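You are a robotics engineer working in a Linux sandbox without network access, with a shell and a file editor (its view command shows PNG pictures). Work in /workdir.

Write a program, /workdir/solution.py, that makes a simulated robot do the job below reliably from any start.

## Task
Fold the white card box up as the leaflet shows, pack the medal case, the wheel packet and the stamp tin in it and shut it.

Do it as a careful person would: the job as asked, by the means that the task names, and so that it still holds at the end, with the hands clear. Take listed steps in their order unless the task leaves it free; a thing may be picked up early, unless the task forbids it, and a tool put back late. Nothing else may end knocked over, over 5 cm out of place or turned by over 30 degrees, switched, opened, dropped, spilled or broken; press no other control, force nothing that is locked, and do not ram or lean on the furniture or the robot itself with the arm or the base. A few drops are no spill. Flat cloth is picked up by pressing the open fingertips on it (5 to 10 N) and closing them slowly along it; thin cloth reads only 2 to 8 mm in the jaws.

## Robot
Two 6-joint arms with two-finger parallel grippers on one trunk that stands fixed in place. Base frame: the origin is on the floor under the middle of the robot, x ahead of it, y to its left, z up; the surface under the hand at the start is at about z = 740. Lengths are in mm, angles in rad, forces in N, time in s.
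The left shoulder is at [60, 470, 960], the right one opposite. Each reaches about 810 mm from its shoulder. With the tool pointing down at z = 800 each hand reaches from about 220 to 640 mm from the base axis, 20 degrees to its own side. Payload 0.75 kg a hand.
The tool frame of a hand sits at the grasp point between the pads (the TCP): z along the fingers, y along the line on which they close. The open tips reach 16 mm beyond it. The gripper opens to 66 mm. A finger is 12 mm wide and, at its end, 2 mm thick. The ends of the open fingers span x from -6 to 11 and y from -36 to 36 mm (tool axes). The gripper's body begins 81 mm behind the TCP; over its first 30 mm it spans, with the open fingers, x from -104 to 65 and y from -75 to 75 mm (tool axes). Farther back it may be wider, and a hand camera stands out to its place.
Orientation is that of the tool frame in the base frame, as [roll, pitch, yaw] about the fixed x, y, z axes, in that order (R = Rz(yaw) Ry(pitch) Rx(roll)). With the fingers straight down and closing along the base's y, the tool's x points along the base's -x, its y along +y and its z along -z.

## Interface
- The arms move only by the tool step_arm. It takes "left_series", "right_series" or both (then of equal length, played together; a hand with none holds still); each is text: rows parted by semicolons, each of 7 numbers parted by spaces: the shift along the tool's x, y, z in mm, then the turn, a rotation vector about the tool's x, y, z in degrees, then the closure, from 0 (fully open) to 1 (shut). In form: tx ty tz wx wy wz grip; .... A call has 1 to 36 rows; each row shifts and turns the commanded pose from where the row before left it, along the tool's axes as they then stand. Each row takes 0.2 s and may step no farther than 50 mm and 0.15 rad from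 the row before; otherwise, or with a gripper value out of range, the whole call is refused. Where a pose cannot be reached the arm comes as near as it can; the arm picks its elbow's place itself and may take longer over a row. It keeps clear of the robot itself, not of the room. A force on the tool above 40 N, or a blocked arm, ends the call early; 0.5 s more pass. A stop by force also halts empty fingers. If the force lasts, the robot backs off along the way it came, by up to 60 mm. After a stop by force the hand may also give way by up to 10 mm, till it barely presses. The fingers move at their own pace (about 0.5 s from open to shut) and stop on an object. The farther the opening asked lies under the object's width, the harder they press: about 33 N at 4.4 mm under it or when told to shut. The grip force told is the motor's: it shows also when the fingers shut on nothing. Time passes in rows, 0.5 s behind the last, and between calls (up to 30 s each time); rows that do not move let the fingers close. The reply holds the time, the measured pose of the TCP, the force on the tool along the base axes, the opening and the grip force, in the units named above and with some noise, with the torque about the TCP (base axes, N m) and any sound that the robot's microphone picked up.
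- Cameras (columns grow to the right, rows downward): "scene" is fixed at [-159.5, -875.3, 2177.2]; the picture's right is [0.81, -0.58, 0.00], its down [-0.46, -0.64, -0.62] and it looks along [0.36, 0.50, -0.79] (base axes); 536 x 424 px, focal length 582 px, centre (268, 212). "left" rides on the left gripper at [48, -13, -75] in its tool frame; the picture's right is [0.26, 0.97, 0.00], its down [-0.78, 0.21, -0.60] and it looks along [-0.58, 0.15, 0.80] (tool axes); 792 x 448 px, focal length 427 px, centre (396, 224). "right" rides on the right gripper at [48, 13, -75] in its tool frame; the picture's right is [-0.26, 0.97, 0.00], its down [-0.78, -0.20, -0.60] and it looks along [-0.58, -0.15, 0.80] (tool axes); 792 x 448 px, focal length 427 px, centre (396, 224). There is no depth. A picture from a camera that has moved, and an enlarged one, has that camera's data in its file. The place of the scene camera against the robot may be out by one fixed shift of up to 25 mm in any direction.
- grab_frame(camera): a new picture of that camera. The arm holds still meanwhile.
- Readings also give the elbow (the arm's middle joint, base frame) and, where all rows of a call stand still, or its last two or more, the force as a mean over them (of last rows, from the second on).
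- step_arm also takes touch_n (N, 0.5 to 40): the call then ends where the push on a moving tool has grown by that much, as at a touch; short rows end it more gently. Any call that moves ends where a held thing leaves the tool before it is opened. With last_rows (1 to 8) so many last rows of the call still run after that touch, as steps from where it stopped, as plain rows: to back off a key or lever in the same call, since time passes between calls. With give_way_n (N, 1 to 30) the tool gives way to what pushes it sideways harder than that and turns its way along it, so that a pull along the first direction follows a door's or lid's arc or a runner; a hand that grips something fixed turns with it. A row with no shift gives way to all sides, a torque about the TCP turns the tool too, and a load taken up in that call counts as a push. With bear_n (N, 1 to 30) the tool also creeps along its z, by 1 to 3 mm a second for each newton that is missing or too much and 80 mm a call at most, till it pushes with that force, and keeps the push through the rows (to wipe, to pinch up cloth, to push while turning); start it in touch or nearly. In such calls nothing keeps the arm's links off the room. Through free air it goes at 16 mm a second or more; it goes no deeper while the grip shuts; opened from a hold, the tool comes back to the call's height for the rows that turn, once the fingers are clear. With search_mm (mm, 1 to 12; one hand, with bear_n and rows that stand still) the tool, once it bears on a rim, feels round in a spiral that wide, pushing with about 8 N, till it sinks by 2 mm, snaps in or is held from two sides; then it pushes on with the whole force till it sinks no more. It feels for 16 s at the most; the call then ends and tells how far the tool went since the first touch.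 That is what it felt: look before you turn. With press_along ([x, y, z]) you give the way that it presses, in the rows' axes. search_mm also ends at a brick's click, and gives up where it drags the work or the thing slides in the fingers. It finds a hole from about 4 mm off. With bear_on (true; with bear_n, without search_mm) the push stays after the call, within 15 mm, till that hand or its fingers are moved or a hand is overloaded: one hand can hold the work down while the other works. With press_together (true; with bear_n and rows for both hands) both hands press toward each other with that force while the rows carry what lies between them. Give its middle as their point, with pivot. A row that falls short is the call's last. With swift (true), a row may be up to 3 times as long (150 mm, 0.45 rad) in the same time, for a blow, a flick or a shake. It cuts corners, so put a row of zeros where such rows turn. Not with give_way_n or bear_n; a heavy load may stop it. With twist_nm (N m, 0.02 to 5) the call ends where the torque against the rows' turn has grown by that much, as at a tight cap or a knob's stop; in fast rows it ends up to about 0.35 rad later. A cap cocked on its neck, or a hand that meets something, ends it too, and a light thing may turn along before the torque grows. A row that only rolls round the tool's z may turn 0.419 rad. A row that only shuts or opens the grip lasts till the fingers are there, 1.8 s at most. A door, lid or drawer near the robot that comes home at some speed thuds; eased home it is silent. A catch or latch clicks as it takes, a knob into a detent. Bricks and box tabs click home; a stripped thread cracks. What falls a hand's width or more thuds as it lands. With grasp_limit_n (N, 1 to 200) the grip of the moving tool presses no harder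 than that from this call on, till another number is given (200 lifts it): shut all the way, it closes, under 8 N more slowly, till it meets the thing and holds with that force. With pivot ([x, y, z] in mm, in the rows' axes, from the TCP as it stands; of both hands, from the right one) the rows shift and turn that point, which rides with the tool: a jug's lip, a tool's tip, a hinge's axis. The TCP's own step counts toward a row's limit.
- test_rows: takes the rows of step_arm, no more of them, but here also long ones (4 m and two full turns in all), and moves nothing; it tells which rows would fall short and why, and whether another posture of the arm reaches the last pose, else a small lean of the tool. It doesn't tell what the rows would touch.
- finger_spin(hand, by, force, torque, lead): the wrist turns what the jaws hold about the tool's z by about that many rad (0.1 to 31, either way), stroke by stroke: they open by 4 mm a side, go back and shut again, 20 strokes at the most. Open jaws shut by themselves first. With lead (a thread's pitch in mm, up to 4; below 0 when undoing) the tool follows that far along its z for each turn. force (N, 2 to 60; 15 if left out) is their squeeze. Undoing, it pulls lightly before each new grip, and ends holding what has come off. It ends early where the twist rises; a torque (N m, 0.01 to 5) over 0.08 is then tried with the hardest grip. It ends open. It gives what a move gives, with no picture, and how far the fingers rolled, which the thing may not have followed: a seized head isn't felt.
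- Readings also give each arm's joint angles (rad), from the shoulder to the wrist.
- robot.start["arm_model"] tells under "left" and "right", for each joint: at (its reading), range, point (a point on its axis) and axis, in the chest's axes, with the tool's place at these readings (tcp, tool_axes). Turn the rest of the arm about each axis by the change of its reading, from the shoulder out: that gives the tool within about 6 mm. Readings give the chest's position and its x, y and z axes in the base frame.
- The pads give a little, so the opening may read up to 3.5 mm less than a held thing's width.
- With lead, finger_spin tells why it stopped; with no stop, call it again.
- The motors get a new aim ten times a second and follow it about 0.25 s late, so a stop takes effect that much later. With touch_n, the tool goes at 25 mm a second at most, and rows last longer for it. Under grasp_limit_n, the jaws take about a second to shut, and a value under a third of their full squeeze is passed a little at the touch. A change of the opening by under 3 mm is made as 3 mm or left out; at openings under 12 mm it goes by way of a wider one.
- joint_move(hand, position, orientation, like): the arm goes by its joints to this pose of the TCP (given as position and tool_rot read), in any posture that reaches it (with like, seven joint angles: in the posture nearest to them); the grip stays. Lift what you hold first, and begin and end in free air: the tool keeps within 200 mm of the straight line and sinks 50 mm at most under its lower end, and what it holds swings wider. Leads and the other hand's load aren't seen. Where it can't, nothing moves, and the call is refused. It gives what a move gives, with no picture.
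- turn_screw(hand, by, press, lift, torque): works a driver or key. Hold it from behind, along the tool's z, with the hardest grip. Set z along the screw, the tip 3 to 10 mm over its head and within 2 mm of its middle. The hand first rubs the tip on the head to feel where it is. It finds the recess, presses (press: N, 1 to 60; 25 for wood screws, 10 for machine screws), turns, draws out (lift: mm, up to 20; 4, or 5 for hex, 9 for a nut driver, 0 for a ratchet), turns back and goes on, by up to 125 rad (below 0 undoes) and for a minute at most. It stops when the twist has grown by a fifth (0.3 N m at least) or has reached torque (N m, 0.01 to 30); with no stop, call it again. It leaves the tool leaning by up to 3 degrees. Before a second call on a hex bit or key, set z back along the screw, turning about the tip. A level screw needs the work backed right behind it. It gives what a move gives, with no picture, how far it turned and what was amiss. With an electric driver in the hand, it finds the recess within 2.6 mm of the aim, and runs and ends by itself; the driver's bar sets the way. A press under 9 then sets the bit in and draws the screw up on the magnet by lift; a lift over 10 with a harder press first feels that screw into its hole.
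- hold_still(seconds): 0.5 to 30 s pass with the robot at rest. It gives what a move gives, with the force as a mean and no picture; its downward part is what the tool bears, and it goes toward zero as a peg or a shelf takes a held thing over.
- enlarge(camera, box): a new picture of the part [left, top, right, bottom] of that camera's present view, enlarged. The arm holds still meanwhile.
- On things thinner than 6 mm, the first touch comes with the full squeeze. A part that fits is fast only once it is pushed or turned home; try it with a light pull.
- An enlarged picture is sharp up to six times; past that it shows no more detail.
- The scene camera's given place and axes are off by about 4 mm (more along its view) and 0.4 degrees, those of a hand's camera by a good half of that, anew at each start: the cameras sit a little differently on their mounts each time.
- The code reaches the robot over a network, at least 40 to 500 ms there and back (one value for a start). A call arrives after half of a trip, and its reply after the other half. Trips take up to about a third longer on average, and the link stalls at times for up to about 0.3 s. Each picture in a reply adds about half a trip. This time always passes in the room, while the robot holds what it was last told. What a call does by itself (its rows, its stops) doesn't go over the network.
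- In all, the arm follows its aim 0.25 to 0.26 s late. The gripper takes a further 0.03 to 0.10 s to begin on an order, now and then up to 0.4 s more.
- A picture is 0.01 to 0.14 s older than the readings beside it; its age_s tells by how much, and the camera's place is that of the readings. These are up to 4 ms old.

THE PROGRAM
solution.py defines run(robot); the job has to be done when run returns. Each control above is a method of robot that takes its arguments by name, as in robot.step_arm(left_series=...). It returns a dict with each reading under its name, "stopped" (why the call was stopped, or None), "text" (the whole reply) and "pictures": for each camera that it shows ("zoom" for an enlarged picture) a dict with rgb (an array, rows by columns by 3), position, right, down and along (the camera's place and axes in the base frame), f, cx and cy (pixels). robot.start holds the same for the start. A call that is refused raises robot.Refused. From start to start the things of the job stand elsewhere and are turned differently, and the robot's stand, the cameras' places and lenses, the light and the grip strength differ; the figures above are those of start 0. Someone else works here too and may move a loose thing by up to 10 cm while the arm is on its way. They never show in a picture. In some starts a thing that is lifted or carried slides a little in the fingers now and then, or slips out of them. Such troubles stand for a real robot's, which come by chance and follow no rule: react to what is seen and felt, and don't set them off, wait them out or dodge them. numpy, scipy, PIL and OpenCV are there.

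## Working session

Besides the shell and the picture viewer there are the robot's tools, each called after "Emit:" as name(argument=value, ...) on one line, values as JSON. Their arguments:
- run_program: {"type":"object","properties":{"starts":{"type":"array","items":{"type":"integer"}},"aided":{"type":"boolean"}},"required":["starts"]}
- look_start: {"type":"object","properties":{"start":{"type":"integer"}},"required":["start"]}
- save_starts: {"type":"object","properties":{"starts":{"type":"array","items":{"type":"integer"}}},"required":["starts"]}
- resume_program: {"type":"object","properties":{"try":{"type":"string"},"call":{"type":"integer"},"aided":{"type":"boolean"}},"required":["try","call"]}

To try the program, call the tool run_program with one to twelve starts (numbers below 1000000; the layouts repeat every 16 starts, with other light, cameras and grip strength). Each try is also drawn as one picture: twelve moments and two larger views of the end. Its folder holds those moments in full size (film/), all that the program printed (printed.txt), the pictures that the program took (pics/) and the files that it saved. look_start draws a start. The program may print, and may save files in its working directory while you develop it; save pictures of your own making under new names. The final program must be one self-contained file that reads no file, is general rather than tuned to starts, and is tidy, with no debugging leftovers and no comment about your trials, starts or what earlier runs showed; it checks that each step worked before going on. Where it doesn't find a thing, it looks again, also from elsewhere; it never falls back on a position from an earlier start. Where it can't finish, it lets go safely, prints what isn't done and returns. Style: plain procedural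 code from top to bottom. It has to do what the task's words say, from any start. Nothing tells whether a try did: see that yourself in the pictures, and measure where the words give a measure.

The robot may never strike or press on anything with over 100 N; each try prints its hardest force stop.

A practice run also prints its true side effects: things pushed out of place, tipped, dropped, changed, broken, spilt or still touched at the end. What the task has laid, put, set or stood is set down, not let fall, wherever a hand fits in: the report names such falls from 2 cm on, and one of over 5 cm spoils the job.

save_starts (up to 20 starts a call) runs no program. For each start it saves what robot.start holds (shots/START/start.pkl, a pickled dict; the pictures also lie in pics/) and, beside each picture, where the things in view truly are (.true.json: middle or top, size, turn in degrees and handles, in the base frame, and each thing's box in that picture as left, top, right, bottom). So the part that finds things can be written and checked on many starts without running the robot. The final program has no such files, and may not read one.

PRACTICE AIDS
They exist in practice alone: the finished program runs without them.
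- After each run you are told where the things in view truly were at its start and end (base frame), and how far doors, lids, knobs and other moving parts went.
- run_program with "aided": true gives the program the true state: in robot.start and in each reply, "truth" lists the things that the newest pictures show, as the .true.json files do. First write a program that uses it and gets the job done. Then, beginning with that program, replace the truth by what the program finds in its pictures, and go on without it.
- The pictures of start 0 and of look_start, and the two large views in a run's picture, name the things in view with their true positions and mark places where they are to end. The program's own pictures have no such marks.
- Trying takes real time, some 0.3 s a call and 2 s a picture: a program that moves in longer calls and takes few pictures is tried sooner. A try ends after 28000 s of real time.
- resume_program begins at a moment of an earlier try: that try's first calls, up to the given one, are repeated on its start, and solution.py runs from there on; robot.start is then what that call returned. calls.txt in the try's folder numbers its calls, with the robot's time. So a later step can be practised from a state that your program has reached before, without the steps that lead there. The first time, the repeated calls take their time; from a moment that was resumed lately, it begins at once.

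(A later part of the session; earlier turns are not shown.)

```bash
cd /workdir; sed -n '1,160p' src/c_vision.py; sed -n '77,200p' src/d_room.py
```

```text
# ---------------------------------------------------------------- cameras


def project(camera, points):
    place, R, f, cx, cy = camera
    d = (points - place) @ R
    depth = np.maximum(d[..., 2], 1.0)
    return np.stack([cx - 0.5 + f * d[..., 0] / depth, cy - 0.5 + f * d[..., 1] / depth], -1)


def sample(image, uv):
    return cv2.remap(image, uv[..., 0].astype('f4'), uv[..., 1].astype('f4'), cv2.INTER_LINEAR)


def read_pose(hand):
    reply = state['reply']
    return (vec(*reply[hand + '_position']), Rotation.from_euler('xyz', reply[hand + '_tool_rot']).as_matrix())


def read_joints(hand):
    coarse = np.delete(state['reply'][hand + '_joint angles'], 2)
    return inverse(hand, *read_pose(hand), like=coarse, strict=False)


def take_view(name, window=None):
    """A new picture, with what is needed to work out where it was taken from."""
    robot = state['robot']
    if window is None:
        picture = robot.grab_frame(camera=name)['pictures'][name]
    else:
        picture = robot.enlarge(camera=name, box=window)['pictures']['zoom']
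    rgb = cv2.GaussianBlur(picture['rgb'].astype('f4'), (0, 0), 0.8)
    R = Rotation.from_matrix(np.column_stack([picture['right'], picture['down'], picture['along']])).as_matrix()
    view = {'name': name, 'rgb': rgb, 'lens': (picture['f'], picture['cx'], picture['cy']),
            'place': vec(*picture['position']), 'axes': R}
    if name in HANDS:
        p, T = read_pose(name)
        view.update(joints=read_joints(name), place=T.T @ (view['place'] - p), axes=T.T @ R)
    bright = cv2.morphologyEx(rgb.max(2), cv2.MORPH_CLOSE, np.ones((9, 9)))
    view['clear'] = cv2.erode((bright > 0.42 * np.percentile(bright, 85)).astype('f4'), np.ones((3, 3)))
    return view


def weight_loads(q):
    """About the torques (N m) that the arm's weight puts on the shoulder, the elbow and the wrist."""
    wrist = 0.6 * np.sin(q[1] + q[2] + q[4] * np.cos(q[3]))
    elbow = 3.3 * np.sin(q[1] + q[2]) + wrist
    return 5.5 * np.sin(q[1] + 0.2) + elbow, elbow, wrist


def joint_error(q, errors):
    """What to add to the joint readings: a fixed offset each, and a sag that grows with the load."""
    top, elbow, wrist = weight_loads(q)
    return errors[6:12] + vec(0, errors[12] * (top - 7), errors[13] * (elbow - 3), 0, errors[14] * wrist, 0)


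def view_camera(view, errors=None):
    """The camera of a view, corrected by the errors of its mount and of the arm's joint readings."""
    errors = state['errors'][view['name']] if errors is None else errors
    place, R = view['place'] + errors[:3], rot(errors[3:6]) @ view['axes']
    if view['name'] in HANDS:
        p, T = forward(view['name'], view['joints'] + joint_error(view['joints'], errors))
        place, R = p + T @ place, T @ R
    return (place, R) + view['lens']


def whiteness(view):
    """+1 on white card, -1 on the wooden table, 0 where the robot hides both."""
    rgb, clear = view['rgb'], view['clear']
    ratio = (rgb[..., 2] + 5) / (rgb[..., 0] + 5)
    seen = ratio[(clear > 0) & (ratio < 1.25)]
    limit = np.clip(np.mean(np.percentile(seen, [8, 92])), 0.55, 0.75) if seen.size else 0.65
    return np.clip((ratio - limit) * 8, -1, 1).astype('f4') * clear


def table_grid(step):
    y, x = np.meshgrid(np.arange(-760, 760, step), np.arange(60, 860, step))
    return np.stack([x, y, np.full(x.shape, TABLE + CARD)], -1).astype(float)


def search_blank(view):
    """Best match of the flat blank's outline anywhere on the table: (x, y, yaw) and its score."""
    step, half = 4.0, 76
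    grid = table_grid(step)
    image = np.pad(sample(whiteness(view), project(view_camera(view), grid)), half)
    best, middle = (-1.0, None), vec(0, 68, 0)
    for yaw in np.radians(np.arange(0, 360, 3)):
        shape = np.zeros((2 * half + 1, 2 * half + 1), 'u1')
        for panel in PANELS.values():
            corners = (np.pad(panel[3], ((0, 0), (0, 1))) - middle) @ rot_z(yaw).T
            cv2.fillPoly(shape, [np.round((corners[:, 1::-1] / step + half) * 16).astype('i4')], 1, shift=4)
        ring = np.ones((7, 7), 'u1')
        template = 2.0 * shape - cv2.dilate(shape, ring) - 0.85 * cv2.erode(shape, ring)
        score = cv2.matchTemplate(image, template.astype('f4'), cv2.TM_CCORR) / np.abs(template).sum()
        at = np.unravel_index(score.argmax(), score.shape)
        if score[at] > best[0]:
            best = score[at], vec(*(grid[at] - rot_z(yaw) @ middle)[:2], wrap(yaw))
    return best[1], best[0]


def match_edges(view, camera, points, outward, along, reach):
    """Look across each edge point for the step from card to something darker."""
    uv = project(camera, points)
    t = project(camera, points + along) - uv
    n = np.c_[t[:, 1], -t[:, 0]] / (np.linalg.norm(t, axis=1)[:, None] + 1e-9)
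    n *= np.sign(((project(camera, points + outward) - uv) * n).sum(1))[:, None]
    s = np.arange(-reach - 2, reach + 2.1, 0.5)
    lines = uv[:, None] + s[:, None] * n[:, None]
    blue, clear = sample(view['rgb'][..., 2], lines), sample(view['clear'], lines) > 0.99
    fall = (blue[:, :-2] - blue[:, 2:]) * clear[:, :-2] * clear[:, 2:]
    k, i = np.clip(fall.argmax(1), 1, fall.shape[1] - 2), np.arange(len(uv))
    a, b, c = fall[i, k - 1], fall[i, k], fall[i, k + 1]
    offset = s[k + 1] + 0.5 * np.clip(0.5 * (a - c) / (a - 2 * b + c - 1e-6), -1, 1)
    found = (b > 6) & (a > 0) & (c > 0) & (np.abs(offset) < reach + 0.5)
    return uv + offset[:, None] * n, n, found


def match_flat(view, box, swing):
    """Tie the flat blank's outline to a view whose aim may be off by swing (rad); None if that fails."""
    R, origin = box_frame(box)
    local = EDGE_PLACE[EDGE_CUT] + CARD * UP
    points, outward, open_edge = local @ R.T + origin, EDGE_NORMAL[EDGE_CUT] @ R.T, ~EDGE_SLIT[EDGE_CUT]
    place, A, *lens = view_camera(view)
    white = cv2.GaussianBlur(whiteness(view), (0, 0), 2.5)
    tilts = np.arange(-swing, swing + 1e-6, 5 / lens[0])
    best = (-1e9, None)
    for roll in np.arange(-round(swing / 0.04), round(swing / 0.04) + 1) * 0.04:
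        turns = np.array([A @ vec(a, b, roll) for a in tilts for b in tilts])
        aims = Rotation.from_rotvec(turns).as_matrix() @ A
        score = sum(sign * sample(white, project((place, aims, *lens), (points - 4 * sign * outward)[open_edge])).sum(1)
                    for sign in (1, -1))
        if score.max() > best[0]:
            best = score.max(), turns[score.argmax()]

    def camera(x):
        return (place + x[:3], rot(x[3:] / 200) @ A, *lens)

    x = np.r_[0, 0, 0, best[1] * 200]
    for reach in (20, 14, 10, 6, 4, 3, 3):
        uv, n, found = match_edges(view, camera(x), points, outward, np.cross(UP, outward), reach)
        found &= open_edge | (reach < 8)
        if found.sum() < 60:
            return None
        fit = least_squares(lambda x: np.r_[((project(camera(x), points[found]) - uv[found]) * n[found]).sum(1),
                                            0.02 * x[:3]], x, loss='cauchy', f_scale=max(0.5, reach / 6))
        x = fit.x
    good = np.flatnonzero(found)[np.abs(fit.fun[:-3]) < 1.2]
    if len(good) < max(60, 0.85 * found.sum()):
        return None
    tie = {key: view[key] for key in view if key not in ('rgb', 'clear')}
    tie.update(points=local[good], uv=uv[good], normals=n[good])
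    return tie


ERROR_SPREAD = np.r_[2.5, 2.5, 2.5, np.radians([0.2, 0.2, 0.2, 1.0, 0.3, 0.4, 1.5, 1.5, 4.0, 0.1, 0.1, 0.3])]
SCENE_SPREAD = np.r_[15, 15, 15, np.radians([0.5, 0.5, 0.5])]



def table_map(views, images):
    """The mean of images, one for each view, over the table; 0 where no view shows it."""
    grid, total, weight = table_grid(4.0), 0.0, 1e-6
    for view, image in zip(views, images):
        uv = project(view_camera(view), grid)
        total, weight = total + sample(image * view['clear'], uv), weight + sample(view['clear'], uv)
    return total / weight


def card_gaps(points, box):
    """How far points lie from the card, seen from above, were it at the place box with its lid laid flat."""
    R, origin = box_frame(box)
    Q, t, _ = card_shape({'tilt': 0, 'back': 0, 'lid': 0})
    return gaps((points - origin) @ R * [1, 1, 0], Q, t, PANEL_LOW, PANEL_HIGH).min(1)


def find_leaflet(views):
    """The leaflet as a block that leans back from its foot, the line where the table turns white behind the blank."""
    grid = table_grid(4.0)
    white = table_map(views, [whiteness(view) for view in views])
    white[(card_gaps(grid.reshape(-1, 3), state['box']).reshape(white.shape) < 6) | (grid[..., 0] < 380)] = 0
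    offsets = np.stack(np.meshgrid(*[np.arange(-60, 61) * 4.0] * 2, [0], indexing='ij'), -1)[:, :, 0]
    best = (0.25, [])
    for yaw in np.radians(np.arange(-44, 45, 2)):
        depth, side, _ = np.moveaxis(offsets @ rot_z(yaw), -1, 0)
        template = 2.0 * ((depth > 0) & (depth < 24) & (abs(side) < 200)) - ((abs(depth) < 24) & (abs(side) < 225))
        score = cv2.filter2D(white, -1, template / np.abs(template).sum(), borderType=cv2.BORDER_CONSTANT)
        if score.max() > best[0]:
            foot = grid[np.unravel_index(score.argmax(), score.shape)]
            best = score.max(), [(rot_z(yaw) @ rot_y(0.5), foot, vec(0, -208, 0), vec(160, 208, 340))]
    return best[1]


def find_table(views):
    """Points on the table that are well away from its edges and from strange things."""
    grid = table_grid(4.0)
    points = grid.reshape(-1, 3)
    table = table_map(views, [coloured(view, 32, 12, 0.33) for view in views]).ravel() > 0.6
    table |= card_gaps(points, state['box']) < 10
    for place in state['goods'].values():
        table |= np.linalg.norm(points - place[:3], axis=1) < 75
    table = cv2.morphologyEx(table.reshape(grid.shape[:2]).astype('u1'), cv2.MORPH_CLOSE, np.ones((5, 5)))
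    inside = cv2.distanceTransform(table, cv2.DIST_L2, 3) * 4 > 80
    return grid[::5, ::5][inside[::5, ::5]] - CARD * UP
```

```bash
cd /workdir/tool; python3 - <<'E'
from ed import *
sub('''GOODS = {'wheel packet': np.array([95.0, 40, 20]), 'stamp tin': np.array([75.0, 46, 18]),
         'medal case': np.array([54.0, 54, 20])}''','''GOODS = {'medal case': np.array([54.0, 54, 20]), 'wheel packet': np.array([95.0, 40, 20]),
         'stamp tin': np.array([75.0, 46, 18])}''')
sub("SLOTS = {'wheel packet': (-22, 31), 'stamp tin': (-31, -26), 'medal case': (43, -23)}","SLOTS = {'medal case': (42, -23), 'wheel packet': (-22, 31), 'stamp tin': (-31, -26)}")
sub("box=vec(410, 0, 0)","box=np.zeros(3)")
sub('''def packed(name):
    R, origin = box_frame(state['box'])
    corners = (good_corners(name, state['goods'][name]) - origin) @ R
    return np.all(np.abs(corners[:, :2] - [0, 4]) < [77.5, 71])
''','''def overhang(name):
    """How far a good juts out of the space that the lid's wings and flap leave in the box."""
    R, origin = box_frame(state['box'])
    corners = (good_corners(name, state['goods'][name]) - origin) @ R
    return np.max(np.abs(corners[:, :2] - [0, 4]) - [77.5, 71])
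''')
sub('''lambda: name in set_down and packed(name), 5, False, None)
        if not packed(name):
''','''lambda: name in set_down and overhang(name) < 0, 5, False)
        if overhang(name) > 12:
''')
sub('''def shut_box():
    look()
''','''def shut_box():
''')
E
grep -n "packed\|GOODS" dry.py | cut -c1-160; ./dr.sh 0 1 2 3 4 5 6 7 8 9 10 11 12 13 14 15 | sed -E 's/#1.*#20/ #20/' | cut -c1-200; ./mk.py from=88:50:22
```

```text
43:        for k,n in enumerate(G['GOODS']): t=T.get(n,{'centre':[400+60*k,-500+1000*(k==0)],'yaw':0}); state['goods'][n]=np.array([*t['centre'][:2],740,np.radi
58:    held('move_good',lambda n,goal:(print(' (%s->%s)'%(n,goal[:2].round()),end=''),G['GOODS'][n][1]-1)[1]); held('tuck_front',lambda k:8.5); held('carry_box'
=== layout 0 #20 x=385 y=55 yaw=-12 [c13 from inf]#21 x=410 y=-15 yaw=0 [c7 from 19]#22* #23* #24* #25 end real 31calls 432 pics 70
=== layout 1 #20 x=385 y=55 yaw=-12 [c13 from inf]#21 x=410 y=-15 yaw=0 [c7 from 19]#22* #23* #24* #25 end real 30calls 455 pics 75
=== layout 2 #20 x=385 y=55 yaw=-12 [c13 from inf]#21 x=410 y=-15 yaw=0 [c7 from 19]#22* #23* #24* #25 end real 35calls 445 pics 73
=== layout 3 #20 x=385 y=55 yaw=-12 [c13 from inf]#21 x=410 y=-15 yaw=0 [c7 from 19]#22* #23* #24* #25 end real 37calls 445 pics 73
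=== layout 4 #20 x=385 y=55 yaw=-12 [c13 from inf]#21 x=410 y=-15 yaw=0 [c7 from 19]#22* #23* #24* #25 end real 34calls 468 pics 78
=== layout 5 #20 x=385 y=55 yaw=-12 [c13 from inf]#21 x=410 y=-15 yaw=0 [c7 from 19]#22* #23* #24* #25 end real 34calls 456 pics 75
=== layout 6 #20 x=385 y=55 yaw=-12 [c13 from inf]#21 x=410 y=-15 yaw=0 [c7 from 19]#22* #23* #24* #25 end real 32calls 445 pics 73
=== layout 7 #20 x=385 y=-55 yaw=-168 [c13 from inf]#22* #23* #24* #25 end real 37calls 448 pics 73
=== layout 8 #20 x=385 y=55 yaw=-12 [c13 from inf]#21 x=410 y=-15 yaw=0 [c7 from 19]#22* #23* #24* #25 end real 31calls 469 pics 78
=== layout 9 #20 y=-55 yaw=-168 [c13 from inf]#22* #23* #24* #25 end real 34calls 457 pics 75
=== layout 10 #20 x=360 y=55 [c12 from inf]#22* #23* #24* #25 end real 37calls 499 pics 84
=== layout 11 #20 x=360 y=55 yaw=-12 [c12 from inf]#22* #23* #24* #25 end real 24calls 431 pics 70
=== layout 12 #20 x=360 y=55 [c12 from inf]#22* #23* #24* #25 end real 30calls 453 pics 75
=== layout 13 #20 x=360 y=55 yaw=-12 [c12 from inf]#22* #23* #24* #25 end real 27calls 409 pics 65
=== layout 14 #20 x=360 y=55 yaw=-12 [c12 from inf]#22* #23* #24* #25 end real 41calls 420 pics 68
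=== layout 15 #20 x=360 y=55 yaw=-12 [c12 from inf]#22* #23* #24* #25 end real 27calls 431 pics 70
resume 088_start50 ['581', '1969.3', 's', 'hold_still'] 1969.3
```

```bash
cd /workdir && ls && wc -l src/* && cat tool/mk.py && diff -r src src_088 | head -120
```

```text
__pycache__
dev
pics
runs
shots
solution.py
src
src_082
src_088
start0
tool
tools_truth.py
  104 src/a_base.py
   98 src/b_model.py
  181 src/c_vision.py
  121 src/d_room.py
  166 src/d_shape.py
  147 src/e_plan.py
  223 src/f_motion.py
  157 src/g_look.py
  451 src/h_skills.py
  458 src/i_job.py
 2106 total
#!/usr/bin/env python3
"""mk.py [final] [from=RUN:N] [key=value ...] [x=EXTRA.py]  -> solution.py (and tool/lib.py)"""
import sys,glob,base64,zlib,pickle,py_compile
src=''.join(open(f).read() for f in sorted(glob.glob('/workdir/src/*.py')))
open('/workdir/tool/lib.py','w').write(src)
if 'lib' in sys.argv: sys.exit()
if 'final' not in sys.argv:
    opts=dict(a.split('=',1) for a in sys.argv[1:])
    src+=open('/workdir/tool/dbg.py').read()
    if 'from' in opts:
        r,st,n=opts.pop('from').split(':'); d='/workdir/runs/%03d_start%s'%(int(r),st); b=open(d+'/state_%s.pkl'%n,'rb').read()
        src+='STATE=%r\n'%base64.b64encode(zlib.compress(b)).decode(); t=pickle.loads(b)['clock']
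        c=[l.split() for l in open(d+'/calls.txt')]; c=[l for l in c if len(l)>3 and l[3] in('step_arm','hold_still','joint_move')]
        print('resume',d.split('/')[-1],min(c,key=lambda l:abs(float(l[1])-t))[:4],t)
    if 'x' in opts: src+=open(opts.pop('x')).read()
    for k,v in opts.items(): src+='DBG[%r]=%s\n'%(k,v)
open('/workdir/solution.py','w').write(src); py_compile.compile('/workdir/solution.py',doraise=True)
diff -r src/a_base.py src_088/a_base.py
18,19c18,19
< GOODS = {'medal case': np.array([54.0, 54, 20]), 'wheel packet': np.array([95.0, 40, 20]),
<          'stamp tin': np.array([75.0, 46, 18])}
---
> GOODS = {'wheel packet': np.array([95.0, 40, 20]), 'stamp tin': np.array([75.0, 46, 18]),
>          'medal case': np.array([54.0, 54, 20])}
diff -r src/f_motion.py src_088/f_motion.py
220c220
<                  opening={hand: 66.0 for hand in HANDS}, box=np.zeros(3), goods={}, leaflet=[],
---
>                  opening={hand: 66.0 for hand in HANDS}, box=vec(410, 0, 0), goods={}, leaflet=[],
diff -r src/i_job.py src_088/i_job.py
315c315
< SLOTS = {'medal case': (42, -23), 'wheel packet': (-22, 31), 'stamp tin': (-31, -26)}
---
> SLOTS = {'wheel packet': (-22, 31), 'stamp tin': (-31, -26), 'medal case': (43, -23)}
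318,319c318
< def overhang(name):
<     """How far a good juts out of the space that the lid's wings and flap leave in the box."""
---
> def packed(name):
322c321
<     return np.max(np.abs(corners[:, :2] - [0, 4]) - [77.5, 71])
---
>     return np.all(np.abs(corners[:, :2] - [0, 4]) < [77.5, 71])
429,430c428,429
<         insist('pack the ' + name, lambda k: pack(name, k), lambda: name in set_down and overhang(name) < 0, 5, False)
<         if overhang(name) > 12:
---
>         insist('pack the ' + name, lambda k: pack(name, k), lambda: name in set_down and packed(name), 5, False, None)
>         if not packed(name):
440a440
>     look()
```

```bash
cd /workdir && cat src/i_job.py
```

```text
# ---------------------------------------------------------------- folding the box

SIGNS = {'+': 1, '-': -1}
LID_SPOTS = [(0, 190), (30, 190), (-30, 190)]
BASE_SPOTS = [(0, 0), (0, 30), (0, -30), (30, 0), (-30, 0)]


def pry_lid(attempt):
    """Lift the flat lid by pressing a pad against the edge of a wing, and crease it so that it stays off the table."""
    hand, force, top = state['lid hand'], min(10.0 + 1.5 * attempt, 14.0), 68

    def pose(option, angle, out=0.0, height=0.0, inward=0.0, upward=0.0):
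        side, T = option
        Q, t = panel_frames({'lid': angle})['lid']
        normal = vec(0.367 * side, 0.93, 0)
        return pad_at(t + Q @ (vec(100 * side, 269.3, -CARD / 2) + out * normal) + height * UP, T, -normal, 30.0,
                      Q @ (upward * UP - inward * normal))

    def plan(side):
        if near_trunk(state['box']):
            return (np.inf,)
        normal = vec(0.367 * side, 0.93, 0)
        along = np.cross(UP, normal)
        Q = rot(np.radians(6) * along)
        options = [(0.1 * abs(tilt) + (2 if side == state['way'] * (-1) ** attempt else 0),
                    (side, axes(Q @ lean(tilt, along), roll * Q @ normal)))
                   for tilt in range(-20, 21, 10) for roll in (1, -1)]
        return plan_pair(hand, options, lambda each: [(pose(each, angle), [card_shape({'lid': min(angle, 55)}, NAMES)])
                                                      for angle in (0, 30, 55)], [(33 * side, 108)], [90])

    _, option, hold = arrange(lambda: cheapest(plan(side) for side in (1, -1)))
    travel(hand, pose(option, 0, 10, 90))
    move(hand, pose(option, 0, 10, 12))
    trim(hand)
    press(other_hand(hand), hold, 15)
    move(hand, pose(option, 0, 10), pose(option, 0, 10, upward=-6), step=3)
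    # A tip that drags on the table jams, so it comes up to the edge just above where it has felt the table.
    felt = (tips(pose_now(hand)) - tips(pose_aimed(hand)))[2]
    move(hand, pose(option, 0, 12, 12), pose(option, 0, 8, felt + 1), pose(option, 0, -2, felt + 1), step=2)
    move_both({hand: [pose(option, 0, 0, felt, inward, -5) for inward in (2, force)],
               **braced(0.5 * force * vec(0.367 * option[0], 0.93, 0))}, step=3)
    move(hand, *[pose(option, angle, inward=force * min(1, 1.6 - angle / 65), upward=min(angle / 15, 1.3))
                 for angle in (0, 0, 2, 4, 7, 10, *np.linspace(15, top, 9))], step=4)
    wait(20)
    move_both({hand: [pose(option, 0.7 * top, inward=3), pose(option, 0.6 * top, 10), pose(option, 0.6 * top, 25, 40)],
               **braced(NO_PUSH)}, step=4)
    state['folds']['lid'] = 31.0
    unpress()


def crease_lid(attempt):
    """Make the lid stand higher than it does."""
    if not can_carry():
        return pry_lid(attempt)
    top = np.clip(state['folds']['lid'] / 0.6 + 42, 70, 100)
    course = [{}, {'back': 0, 'lid': top, 'flap': state['folds']['flap'] + 5}]
    hand, grip, hold = arrange(lambda: plan_pinch(state['lid hand'], 'flap', [(0, (0, 305), -90)], course, 40,
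                                                  [(0, 108), (0, 55)]))
    pinch(hand, grip, 40)
    press(other_hand(hand), hold)
    lead(hand, grip, course[1:])
    wait(20)
    lead(hand, grip, [{'lid': sprung(top) - 5}])
    release(hand, 40)
    unpress()


def rock(hold):
    """Press the creased lid flat, which tips the rest of the blank up so that its panels can be pinched."""
    press(state['lid hand'], hold, 16, 60)
    state['folds'].update(rocked(13))
    look([state['front hand']])
    if state['folds']['tilt'] < 8:
        unpress()
        look()
        crease_lid(0)
        raise Trouble('the blank does not tip up')


def roll_side(sign):
    """Fold a side wall up and over by turning the wrist, with its front ear for a handle."""
    side, top = 'side' + sign, 155
    choices = [(0.3 * (15 - turn), (116 * SIGNS[sign], -118), 90 + turn * SIGNS[sign]) for turn in (15, 8, 0)]
    course = [rocked(13), {**rocked(22), 'front ear' + sign: 0}, {side: top}]
    hand, grip, hold = arrange(lambda: plan_pinch(state['front hand'], 'front ear' + sign, choices, course, 60,
                                                  LID_SPOTS))
    rock(hold)
    pinch(hand, grip, 60)
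    lead(hand, grip, course[1:])
    wait(25)
    lead(hand, grip, [{side: 100}, {side: sprung(top), **rocked(17)}])
    release(hand)
    state['folds'][side] = 82.0
    unpress()


def raise_side(sign, attempt):
    if state['folds']['side' + sign] < 50:
        return roll_side(sign)
    push_panel('side' + sign, 146, [(126 * SIGNS[sign], y) for y in (0, -40, 40)],
               [(-40 * SIGNS[sign], y) for y in (0, 45, -45)] + [(0, 55), (0, -55)], 3, 30)


def fold_ear(name, attempt):
    side, end = SIGNS[name[-1]], -1 if name.startswith('front') else 1
    push_panel(name, min(156 + 6 * attempt, 166), [(97 * side, 125.5 * end - 2.5)],
               [(-20 * side, -20 * end), (20 * side, -45 * end), (-40 * side, 30 * end), (-40 * side, -45 * end)], 1, 25)


def straighten_side(sign, attempt):
    push_panel('side' + sign, 96 + 2 * attempt, [(126 * SIGNS[sign], y) for y in (0, -40, 40)],
               [(-30 * SIGNS[sign], y) for y in (0, 45, -45)] + [(0, 45), (0, -45)], 3, 10 + 10 * min(attempt, 2))


def crease_front(attempt):
    """Pinch the inner wall so deep that its own crease stays flat, and crease the top and the foot of the front wall."""
    choices = [(0.2 * abs(turn), (0, -131), 90 + turn) for turn in range(-30, 31, 15)]
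    rolled, lifted = {'front': 6, 'top': 122}, {'front': 66, 'top': 62}
    course = [rocked(13), {'tilt': 0, 'lid': 20, 'front': 8, 'top': 50, 'inner': 0}, rolled, lifted]

    def plan():
        first = plan_pinch(state['front hand'], 'top', choices, course[:1], 60, LID_SPOTS)
        second = plan_pinch(state['front hand'], 'top', choices, course, 60)
        third = plan_pinch(state['front hand'], 'top', [(0, *second[2][1:3])] if second[2] else [],
                           [rolled, lifted], 0, [(0, 108), (0, 60)])
        return max(first[0], second[0], third[0]), *second[1:3], first[3], third[3]

    hand, grip, lid_hold, back_hold = arrange(plan)
    rock(lid_hold)
    pinch(hand, grip, 60)
    tilt = state['folds']['tilt']
    unpress()
    state['folds']['tilt'] = tilt
    lead(hand, grip, course[1:2])
    press(state['lid hand'], back_hold)
    lead(hand, grip, [rolled], lambda folds: -3 * UP)
    wait(25)
    move_both(braced(-3 * Y))
    lead(hand, grip, [lifted], lambda folds: 6 * Y)
    wait(20)
    lead(hand, grip, [{'front': 36, 'top': 66}])
    move_both(braced(NO_PUSH))
    release(hand)
    unpress()


def front_axes(tilt):
    return axes(lean(tilt, Y), state['way'] * Y)


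def front_pad(angle, radius, push):
    """The outer pad of the open hand pushing on the front wall."""
    Q, t = panel_frames({'front': angle})['front']
    return pad_at(t + Q @ vec(0, -81.5 - radius, -CARD / 2), front_axes(50), Y, 66.0, push * Q[:, 2])


def tuck_pose(dip, height):
    """The outer tip on the front wall at this height, the inner one on the inner wall, which dips below level."""
    a = np.radians(dip)
    y, z = 8.3 + 33 * np.cos(a) + 1.5 * np.sin(a), 49.5 - height - 33 * np.sin(a) + 1.5 * np.cos(a)
    return pad_at(vec(0, -83, height), front_axes(np.degrees(np.arctan2(z, y))), Y, np.hypot(y, z), 3 * Y)


def astride(y, z, tilt, opening, down=0.0):
    """The hand astride the front wall."""
    T = front_axes(tilt)
    return at(vec(0, y, z) - 3.5 * T[:, 0], T, opening, -down * UP)


def tuck_front(attempt):
    """Raise the front wall, roll the inner wall over the ears and squeeze its tabs into their slots."""
    hand, start = state['front hand'], state['folds']['front']
    rolled = start > 75 and state['folds']['top'] + state['folds']['inner'] > 145
    shapes = [card_shape({'front': 90, 'top': 90, 'inner': 90}, NAMES)]

    def steps(_):
        return [(pose, shapes) for pose in (front_pad(min(start, 80) - 10, 40, 0), tuck_pose(-25, 26),
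                                            astride(-79, 17, -14, 30))]

    hold = arrange(lambda: plan_pair(hand, [(0, 'astride')], steps, [(0, 42), (0, 48)]))[2]
    press(other_hand(hand), hold, 18)
    if rolled:
        travel(hand, astride(-66, 100, 0, 54))
        trim(hand)
        move(hand, astride(-66, 22, 0, 54), astride(-75, 20, 0, 14), step=5, loose=True)
    else:
        first = front_pad(min(start, 80) - 10, 40, 0)
        outside = (first[0] - 30 * box_frame(state['box'])[0] @ Y, *first[1:])
        travel(hand, raised(outside, 70))
        move(hand, outside, first, step=6)
        trim(hand)
        rising = [front_pad(a, r, (a - 30) / 20) for a, r in ((35, 37), (45, 37), (55, 37), (65, 37), (75, 37),
                                                              (83, 35), (89, 32)) if a > min(start, 80)]
        extra = follow(hand, rising, 8)
        tucking = [tuck_pose(*each) for each in ((-25, 26), (-10, 26), (5, 25), (20, 24), (35, 23), (48, 22))]
        extra = follow(hand, [pad_at(vec(0, -83, 27), front_axes(52), Y, 66.0, 3 * Y), *tucking], 12, extra)
        move(hand, (*tucking[-1][:2], 14.0, tucking[-1][3] + extra), loose=True)
        wait(1)
    state['folds'].update(front=90.0, top=90.0, inner=90.0)
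    state['clicked'] = False
    move(hand, astride(-75, 20, 0, 28), step=3, loose=True)
    for tilt in (-12, -16, -20):
        move(hand, astride(-79, 17, -14, 30, 2), step=3, loose=True)
        move(hand, astride(-79, 17, -14, 0, 2), loose=True)
        # Rocking the squeezing hand upright lifts the tabs over the base; rocking it back draws them into the slots.
        move(hand, astride(-79, 17, -8, 0, 2), astride(-77.5, 17, -2, 0, 2), astride(-77, 17, 2, 0, 2), step=2, loose=True)
        move(hand, *[astride(-78 + 0.25 * each, 17, each, 0, 8) for each in (-3, -7, tilt)], step=1.5, loose=True)
        state['locked'] = state['clicked']
        move(hand, astride(-75, 20, 0, 28), step=3, loose=True)
        if state['locked']:
            break
    move(hand, astride(-75, 100, 0, 34), loose=True)
    if not state['locked']:
        state['folds'].update(front=54.0, top=75.0, inner=35.0)
    unpress()


def set_walls():
    """See to it that all four ears are folded in and both side walls stand upright."""
    folds = lambda name: state['folds'][name]
    for name in NAMES[3:7]:
        insist('fold the ears in', lambda k: fold_ear(name, k), lambda: folds(name) > 80)
    for sign in '+-+':
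        insist('set the side walls upright', lambda k: straighten_side(sign, k), lambda: folds('side' + sign) > 79, 2, False)


def lock_front(attempt):
    if state['folds']['top'] + state['folds']['inner'] < 50:
        return crease_front(attempt)
    set_walls()
    tuck_front(attempt)


def roll_wing(sign, attempt):
    """Fold a wing of the lid over by turning the wrist."""
    if state['folds']['lid'] + state['folds']['back'] < 15:
        return crease_lid(attempt)
    name, top, lid = 'wing' + sign, 112, state['folds']['lid']
    choices = [(0.2 * abs(15 - turn), (108 * SIGNS[sign], 248), -90 - turn * SIGNS[sign]) for turn in (0, 15, 30)]
    course = [{}, {'lid': 44}, {name: top}]
    hand, grip, hold = arrange(lambda: plan_pinch(state['lid hand'], name, choices, course, 40, BASE_SPOTS))
    press(other_hand(hand), hold)
    pinch(hand, grip, 40)
    lead(hand, grip, course[1:])
    wait(15)
    lead(hand, grip, [{name: sprung(top)}, {'lid': max(lid, 27)}])
    release(hand)
    unpress()


def fold_flap(attempt):
    """Pinch the flap and fold it so far that it will spring against the front wall from inside."""
    if not can_carry():
        return crease_lid(attempt)
    top = 108 + 8 * attempt if state['folds']['flap'] < 62 else 25
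    course = [{}, {'back': 0, 'lid': 7, 'flap': top}]
    choices = [(0.2 * abs(turn), (0, 306), turn - 90) for turn in range(-30, 31, 15)]
    hand, grip, hold = arrange(lambda: plan_pinch(state['lid hand'], 'flap', choices, course, 40, BASE_SPOTS))
    press(other_hand(hand), hold)
    pinch(hand, grip, 40)
    lead(hand, grip, course[1:])
    wait(25)
    lead(hand, grip, [{'flap': 62, 'lid': 11}])
    release(hand)
    unpress()


def press_wing(sign, attempt):
    """Press a wing down on the lid, which sinks to the table under it."""
    lid = state['folds']['lid']
    push_panel('wing' + sign, min(154 + 4 * attempt, 162), [(112 * SIGNS[sign], y) for y in (195, 182, 210)], BASE_SPOTS,
               4 + attempt, 25, lambda angle: {'back': 0, 'lid': np.interp(angle, (80, 112), (lid, 0))})
    state['folds']['lid'] = min(lid, 8)


def crease_back(attempt):
    """Draw the lid up by its flap, keeping it taut so that the back wall folds and the lid stays straight."""
    top = min(82 + 4 * attempt, 88)
    course = [{}, {'back': 25, 'lid': 10}, {'back': top, 'lid': 6, 'flap': state['folds']['flap'] - 14}]
    choices = [(0.2 * abs(turn), (0, 303), turn - 90) for turn in range(-30, 31, 15)]
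    hand, grip, hold = arrange(lambda: plan_pinch(state['lid hand'], 'flap', choices, course, 40, [(0, 52), (0, 40)]))
    press(other_hand(hand), hold, 17)
    pinch(hand, grip, 40)
    lead(hand, grip, course[1:], lambda folds: -9 * min(1, folds['back'] / 20) * lean(90 - folds['back'] - 10, -Y))
    wait(25)
    lead(hand, grip, [{'back': sprung(top - 15), 'lid': 15, 'flap': state['folds']['flap'] + 4}])
    release(hand)
    unpress()


def fold_box():
    folds = lambda name: state['folds'][name]
    goal = work_places()[0]
    clear_way(goal)
    insist('lift the lid off the table', crease_lid, lambda: folds('lid') > 24, 8)
    insist('draw the blank near', lambda k: shift_box(goal), lambda: np.abs(rim(goal) - rim(state['box'])).max() < 25,
           1, False, None)
    for sign in SIGNS:
        insist('raise the side walls', lambda k: raise_side(sign, k), lambda: folds('side' + sign) > 65)
    set_walls()
    insist('crease the front wall', crease_front, lambda: folds('front') > 22 and folds('top') + folds('inner') > 50, 2, False)
    insist('lock the front wall', lock_front, lambda: state['locked'], 5)
    for sign in SIGNS:
        insist('fold the wings up', lambda k: roll_wing(sign, k), lambda: folds('wing' + sign) > 48)
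    insist('fold the flap', fold_flap, lambda: 48 < folds('flap') < 78, 2, False)
    for sign in SIGNS:
        insist('fold the wings in', lambda k: press_wing(sign, k), lambda: folds('wing' + sign) > 87, 2, False)
    insist('raise the back wall', crease_back, lambda: folds('back') > 32, 3, False)


# ---------------------------------------------------------------- packing and shutting

SLOTS = {'medal case': (42, -23), 'wheel packet': (-22, 31), 'stamp tin': (-31, -26)}


def overhang(name):
    """How far a good juts out of the space that the lid's wings and flap leave in the box."""
    R, origin = box_frame(state['box'])
    corners = (good_corners(name, state['goods'][name]) - origin) @ R
    return np.max(np.abs(corners[:, :2] - [0, 4]) - [77.5, 71])


def slot(name):
    """A good's place in the box, which is on the side that it comes from."""
    R, origin = box_frame(state['box'])
    x, y = state['way'] * vec(*SLOTS[name])
    return np.append(origin + R @ vec(x, state['wheel side'] * y + 2, CARD), state['box'][2])


def plan_packing():
    """The cost of the hardest of the moves that pack the box and shut it."""
    before, cost = dict(state['goods']), plan_shutting()[0]
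    for name in GOODS:
        cost = max(cost, plan_good(name, slot(name))[0]) if cost < np.inf else cost
        state['goods'][name] = slot(name)
    state['goods'] = before
    return (cost,)


def closing_pose(back, lid, forth=0.0, down=0.0, off=0.0):
    """The upper tip of the open hand on the lid's outer face, the lower one no nearer than the back wall."""
    Q, t = panel_frames({'back': back, 'lid': lid})['lid']
    point = t + Q @ vec(0, 129.7 + 52, -2.5 - off)
    tilt = min(62, np.degrees(np.arccos(np.clip((83.5 - point[1]) / 66, 0, 1))))
    T = axes(lean(tilt, -Y), state['way'] * Y)
    return at(point + 33 * state['way'] * T[:, 1] - 3.5 * T[:, 0], T, 66.0, -forth * Y - down * UP)


def front_tip(y, z, tilt, forth=0.0, down=0.0):
    T = front_axes(tilt)
    return at(vec(0, y - 2, z) - 3.5 * T[:, 0], T, 0.0, forth * Y - down * UP)


def behind_lid(height):
    """The open hand well behind the back wall, from where it can reach in under the lid."""
    p, *rest = closing_pose(state['folds']['back'], state['folds']['lid'], off=10)
    return p + box_frame(state['box'])[0] @ vec(0, 105 - state['folds']['back'] / 3, height), *rest


def plan_shutting():
    pusher = (behind_lid(50), closing_pose(state['folds']['back'], state['folds']['lid']), closing_pose(90, 28),
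              closing_pose(90, 92), backed(closing_pose(90, 60), 60))
    stop = (front_tip(-135, 110, 40), front_tip(-83, 42, 45), front_tip(-70, 56, 30))
    return (max(judge(state[hand], [(pose, []) for pose in poses])[0]
                for hand, poses in (('lid hand', pusher), ('front hand', stop))),)


def shut_lid(attempt):
    """One hand swings the back wall and the lid over; the other keeps the box in place and guides the flap in."""
    pusher, stop = state['lid hand'], state['front hand']
    back, lid = state['folds']['back'], state['folds']['lid']
    travel(stop, front_tip(-130, 90, 45))
    move(stop, front_tip(-92, 42, 45))
    trim(stop)
    move(stop, front_tip(-83, 42, 45))
    travel(pusher, behind_lid(50))
    move(pusher, behind_lid(15), closing_pose(back, lid, off=10))
    trim(pusher)
    move(pusher, closing_pose(max(back, 50), lid), closing_pose(70, lid + 4, 1, 1), step=4)
    move_both({pusher: [closing_pose(90, max(28, lid + 10), 3, 2)], stop: [front_tip(-83, 42, 45, 3, 1)]}, step=4)
    move(pusher, closing_pose(90, 45, 3, 3), closing_pose(90, 60, 2, 3), step=3)
    move_both({pusher: [closing_pose(90, 60, 0, 3)], stop: [front_tip(-88, 42, 45), front_tip(-108, 56, 32)]}, step=3)
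    move(pusher, closing_pose(90, 69, 0, 3), step=3)
    move_both({pusher: [closing_pose(90, 69, 4, 3)], stop: [front_tip(-70, 56, 30, 4)]}, step=3)
    move(pusher, closing_pose(90, 81, 4, 6), step=3)
    move_both({pusher: [closing_pose(90, 81, 0, 6)], stop: [front_tip(-80, 62, 30), front_tip(-95, 70, 35)]}, step=3)
    move(pusher, closing_pose(90, 92, 0, 10), step=3)
    wait(20)
    state['folds'].update(back=90.0, lid=90.0, flap=90.0)
    move_both({pusher: [closing_pose(90, 60), backed(closing_pose(90, 60), 60)],
               stop: [backed(front_tip(-95, 70, 35), 60)]}, step=4)


def insist(what, action, done, tries=4, needed=True, check=look):
    """Do an action, which is told how often it was tried before, until done says that it has worked."""
    for attempt in range(tries):
        if done():
            return
        try:
            action(attempt)
            if check:
                check()
        except (Trouble, state['robot'].Refused) as trouble:
            print('Trying to %s: %s.' % (what, trouble))
            let_go()
            look()
    if needed and not done():
        raise Failure('could not %s' % what)


def pack_box():
    set_down = []

    def make_ready(attempt):
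        for name in GOODS:
            draw_out(name)
        arrange(plan_packing)

    def pack(name, attempt):
        if attempt:
            seek_good(name)
        move_good(name, slot(name))
        set_down.append(name)

    insist('set the box within reach', make_ready, lambda: plan_packing()[0] < EASY + 6, 3, False, None)
    for name in GOODS:
        insist('pack the ' + name, lambda k: pack(name, k), lambda: name in set_down and overhang(name) < 0, 5, False)
        if overhang(name) > 12:
            raise Failure('could not pack the ' + name)


def is_shut():
    """Whether the newest views show the lid down and the goods hidden; its print is as blue as the medal case."""
    return state['folds']['back'] + state['folds']['lid'] > 175 \
        and all(find_good(view, name)[1] < 0.6 for view in state['views'] for name in ('wheel packet', 'stamp tin'))


def shut_box():
    insist('shut the lid', shut_lid, is_shut, 3)


def run(robot):
    parts = [(survey, 'finding the things'), (fold_box, 'folding the box'), (pack_box, 'packing the goods'),
             (shut_box, 'shutting the box')]
    begin(robot)
    try:
        while parts:
            parts[0][0]()
            parts.pop(0)
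    except (Failure, Trouble, robot.Refused) as reason:
        print('Stopped: %s. Not done: %s.' % (reason, ', '.join(what for _, what in parts)))
        let_go()
    try:
        park(*HANDS)
    except (Trouble, robot.Refused) as reason:
        print('The hands are not parked: %s.' % reason)
```

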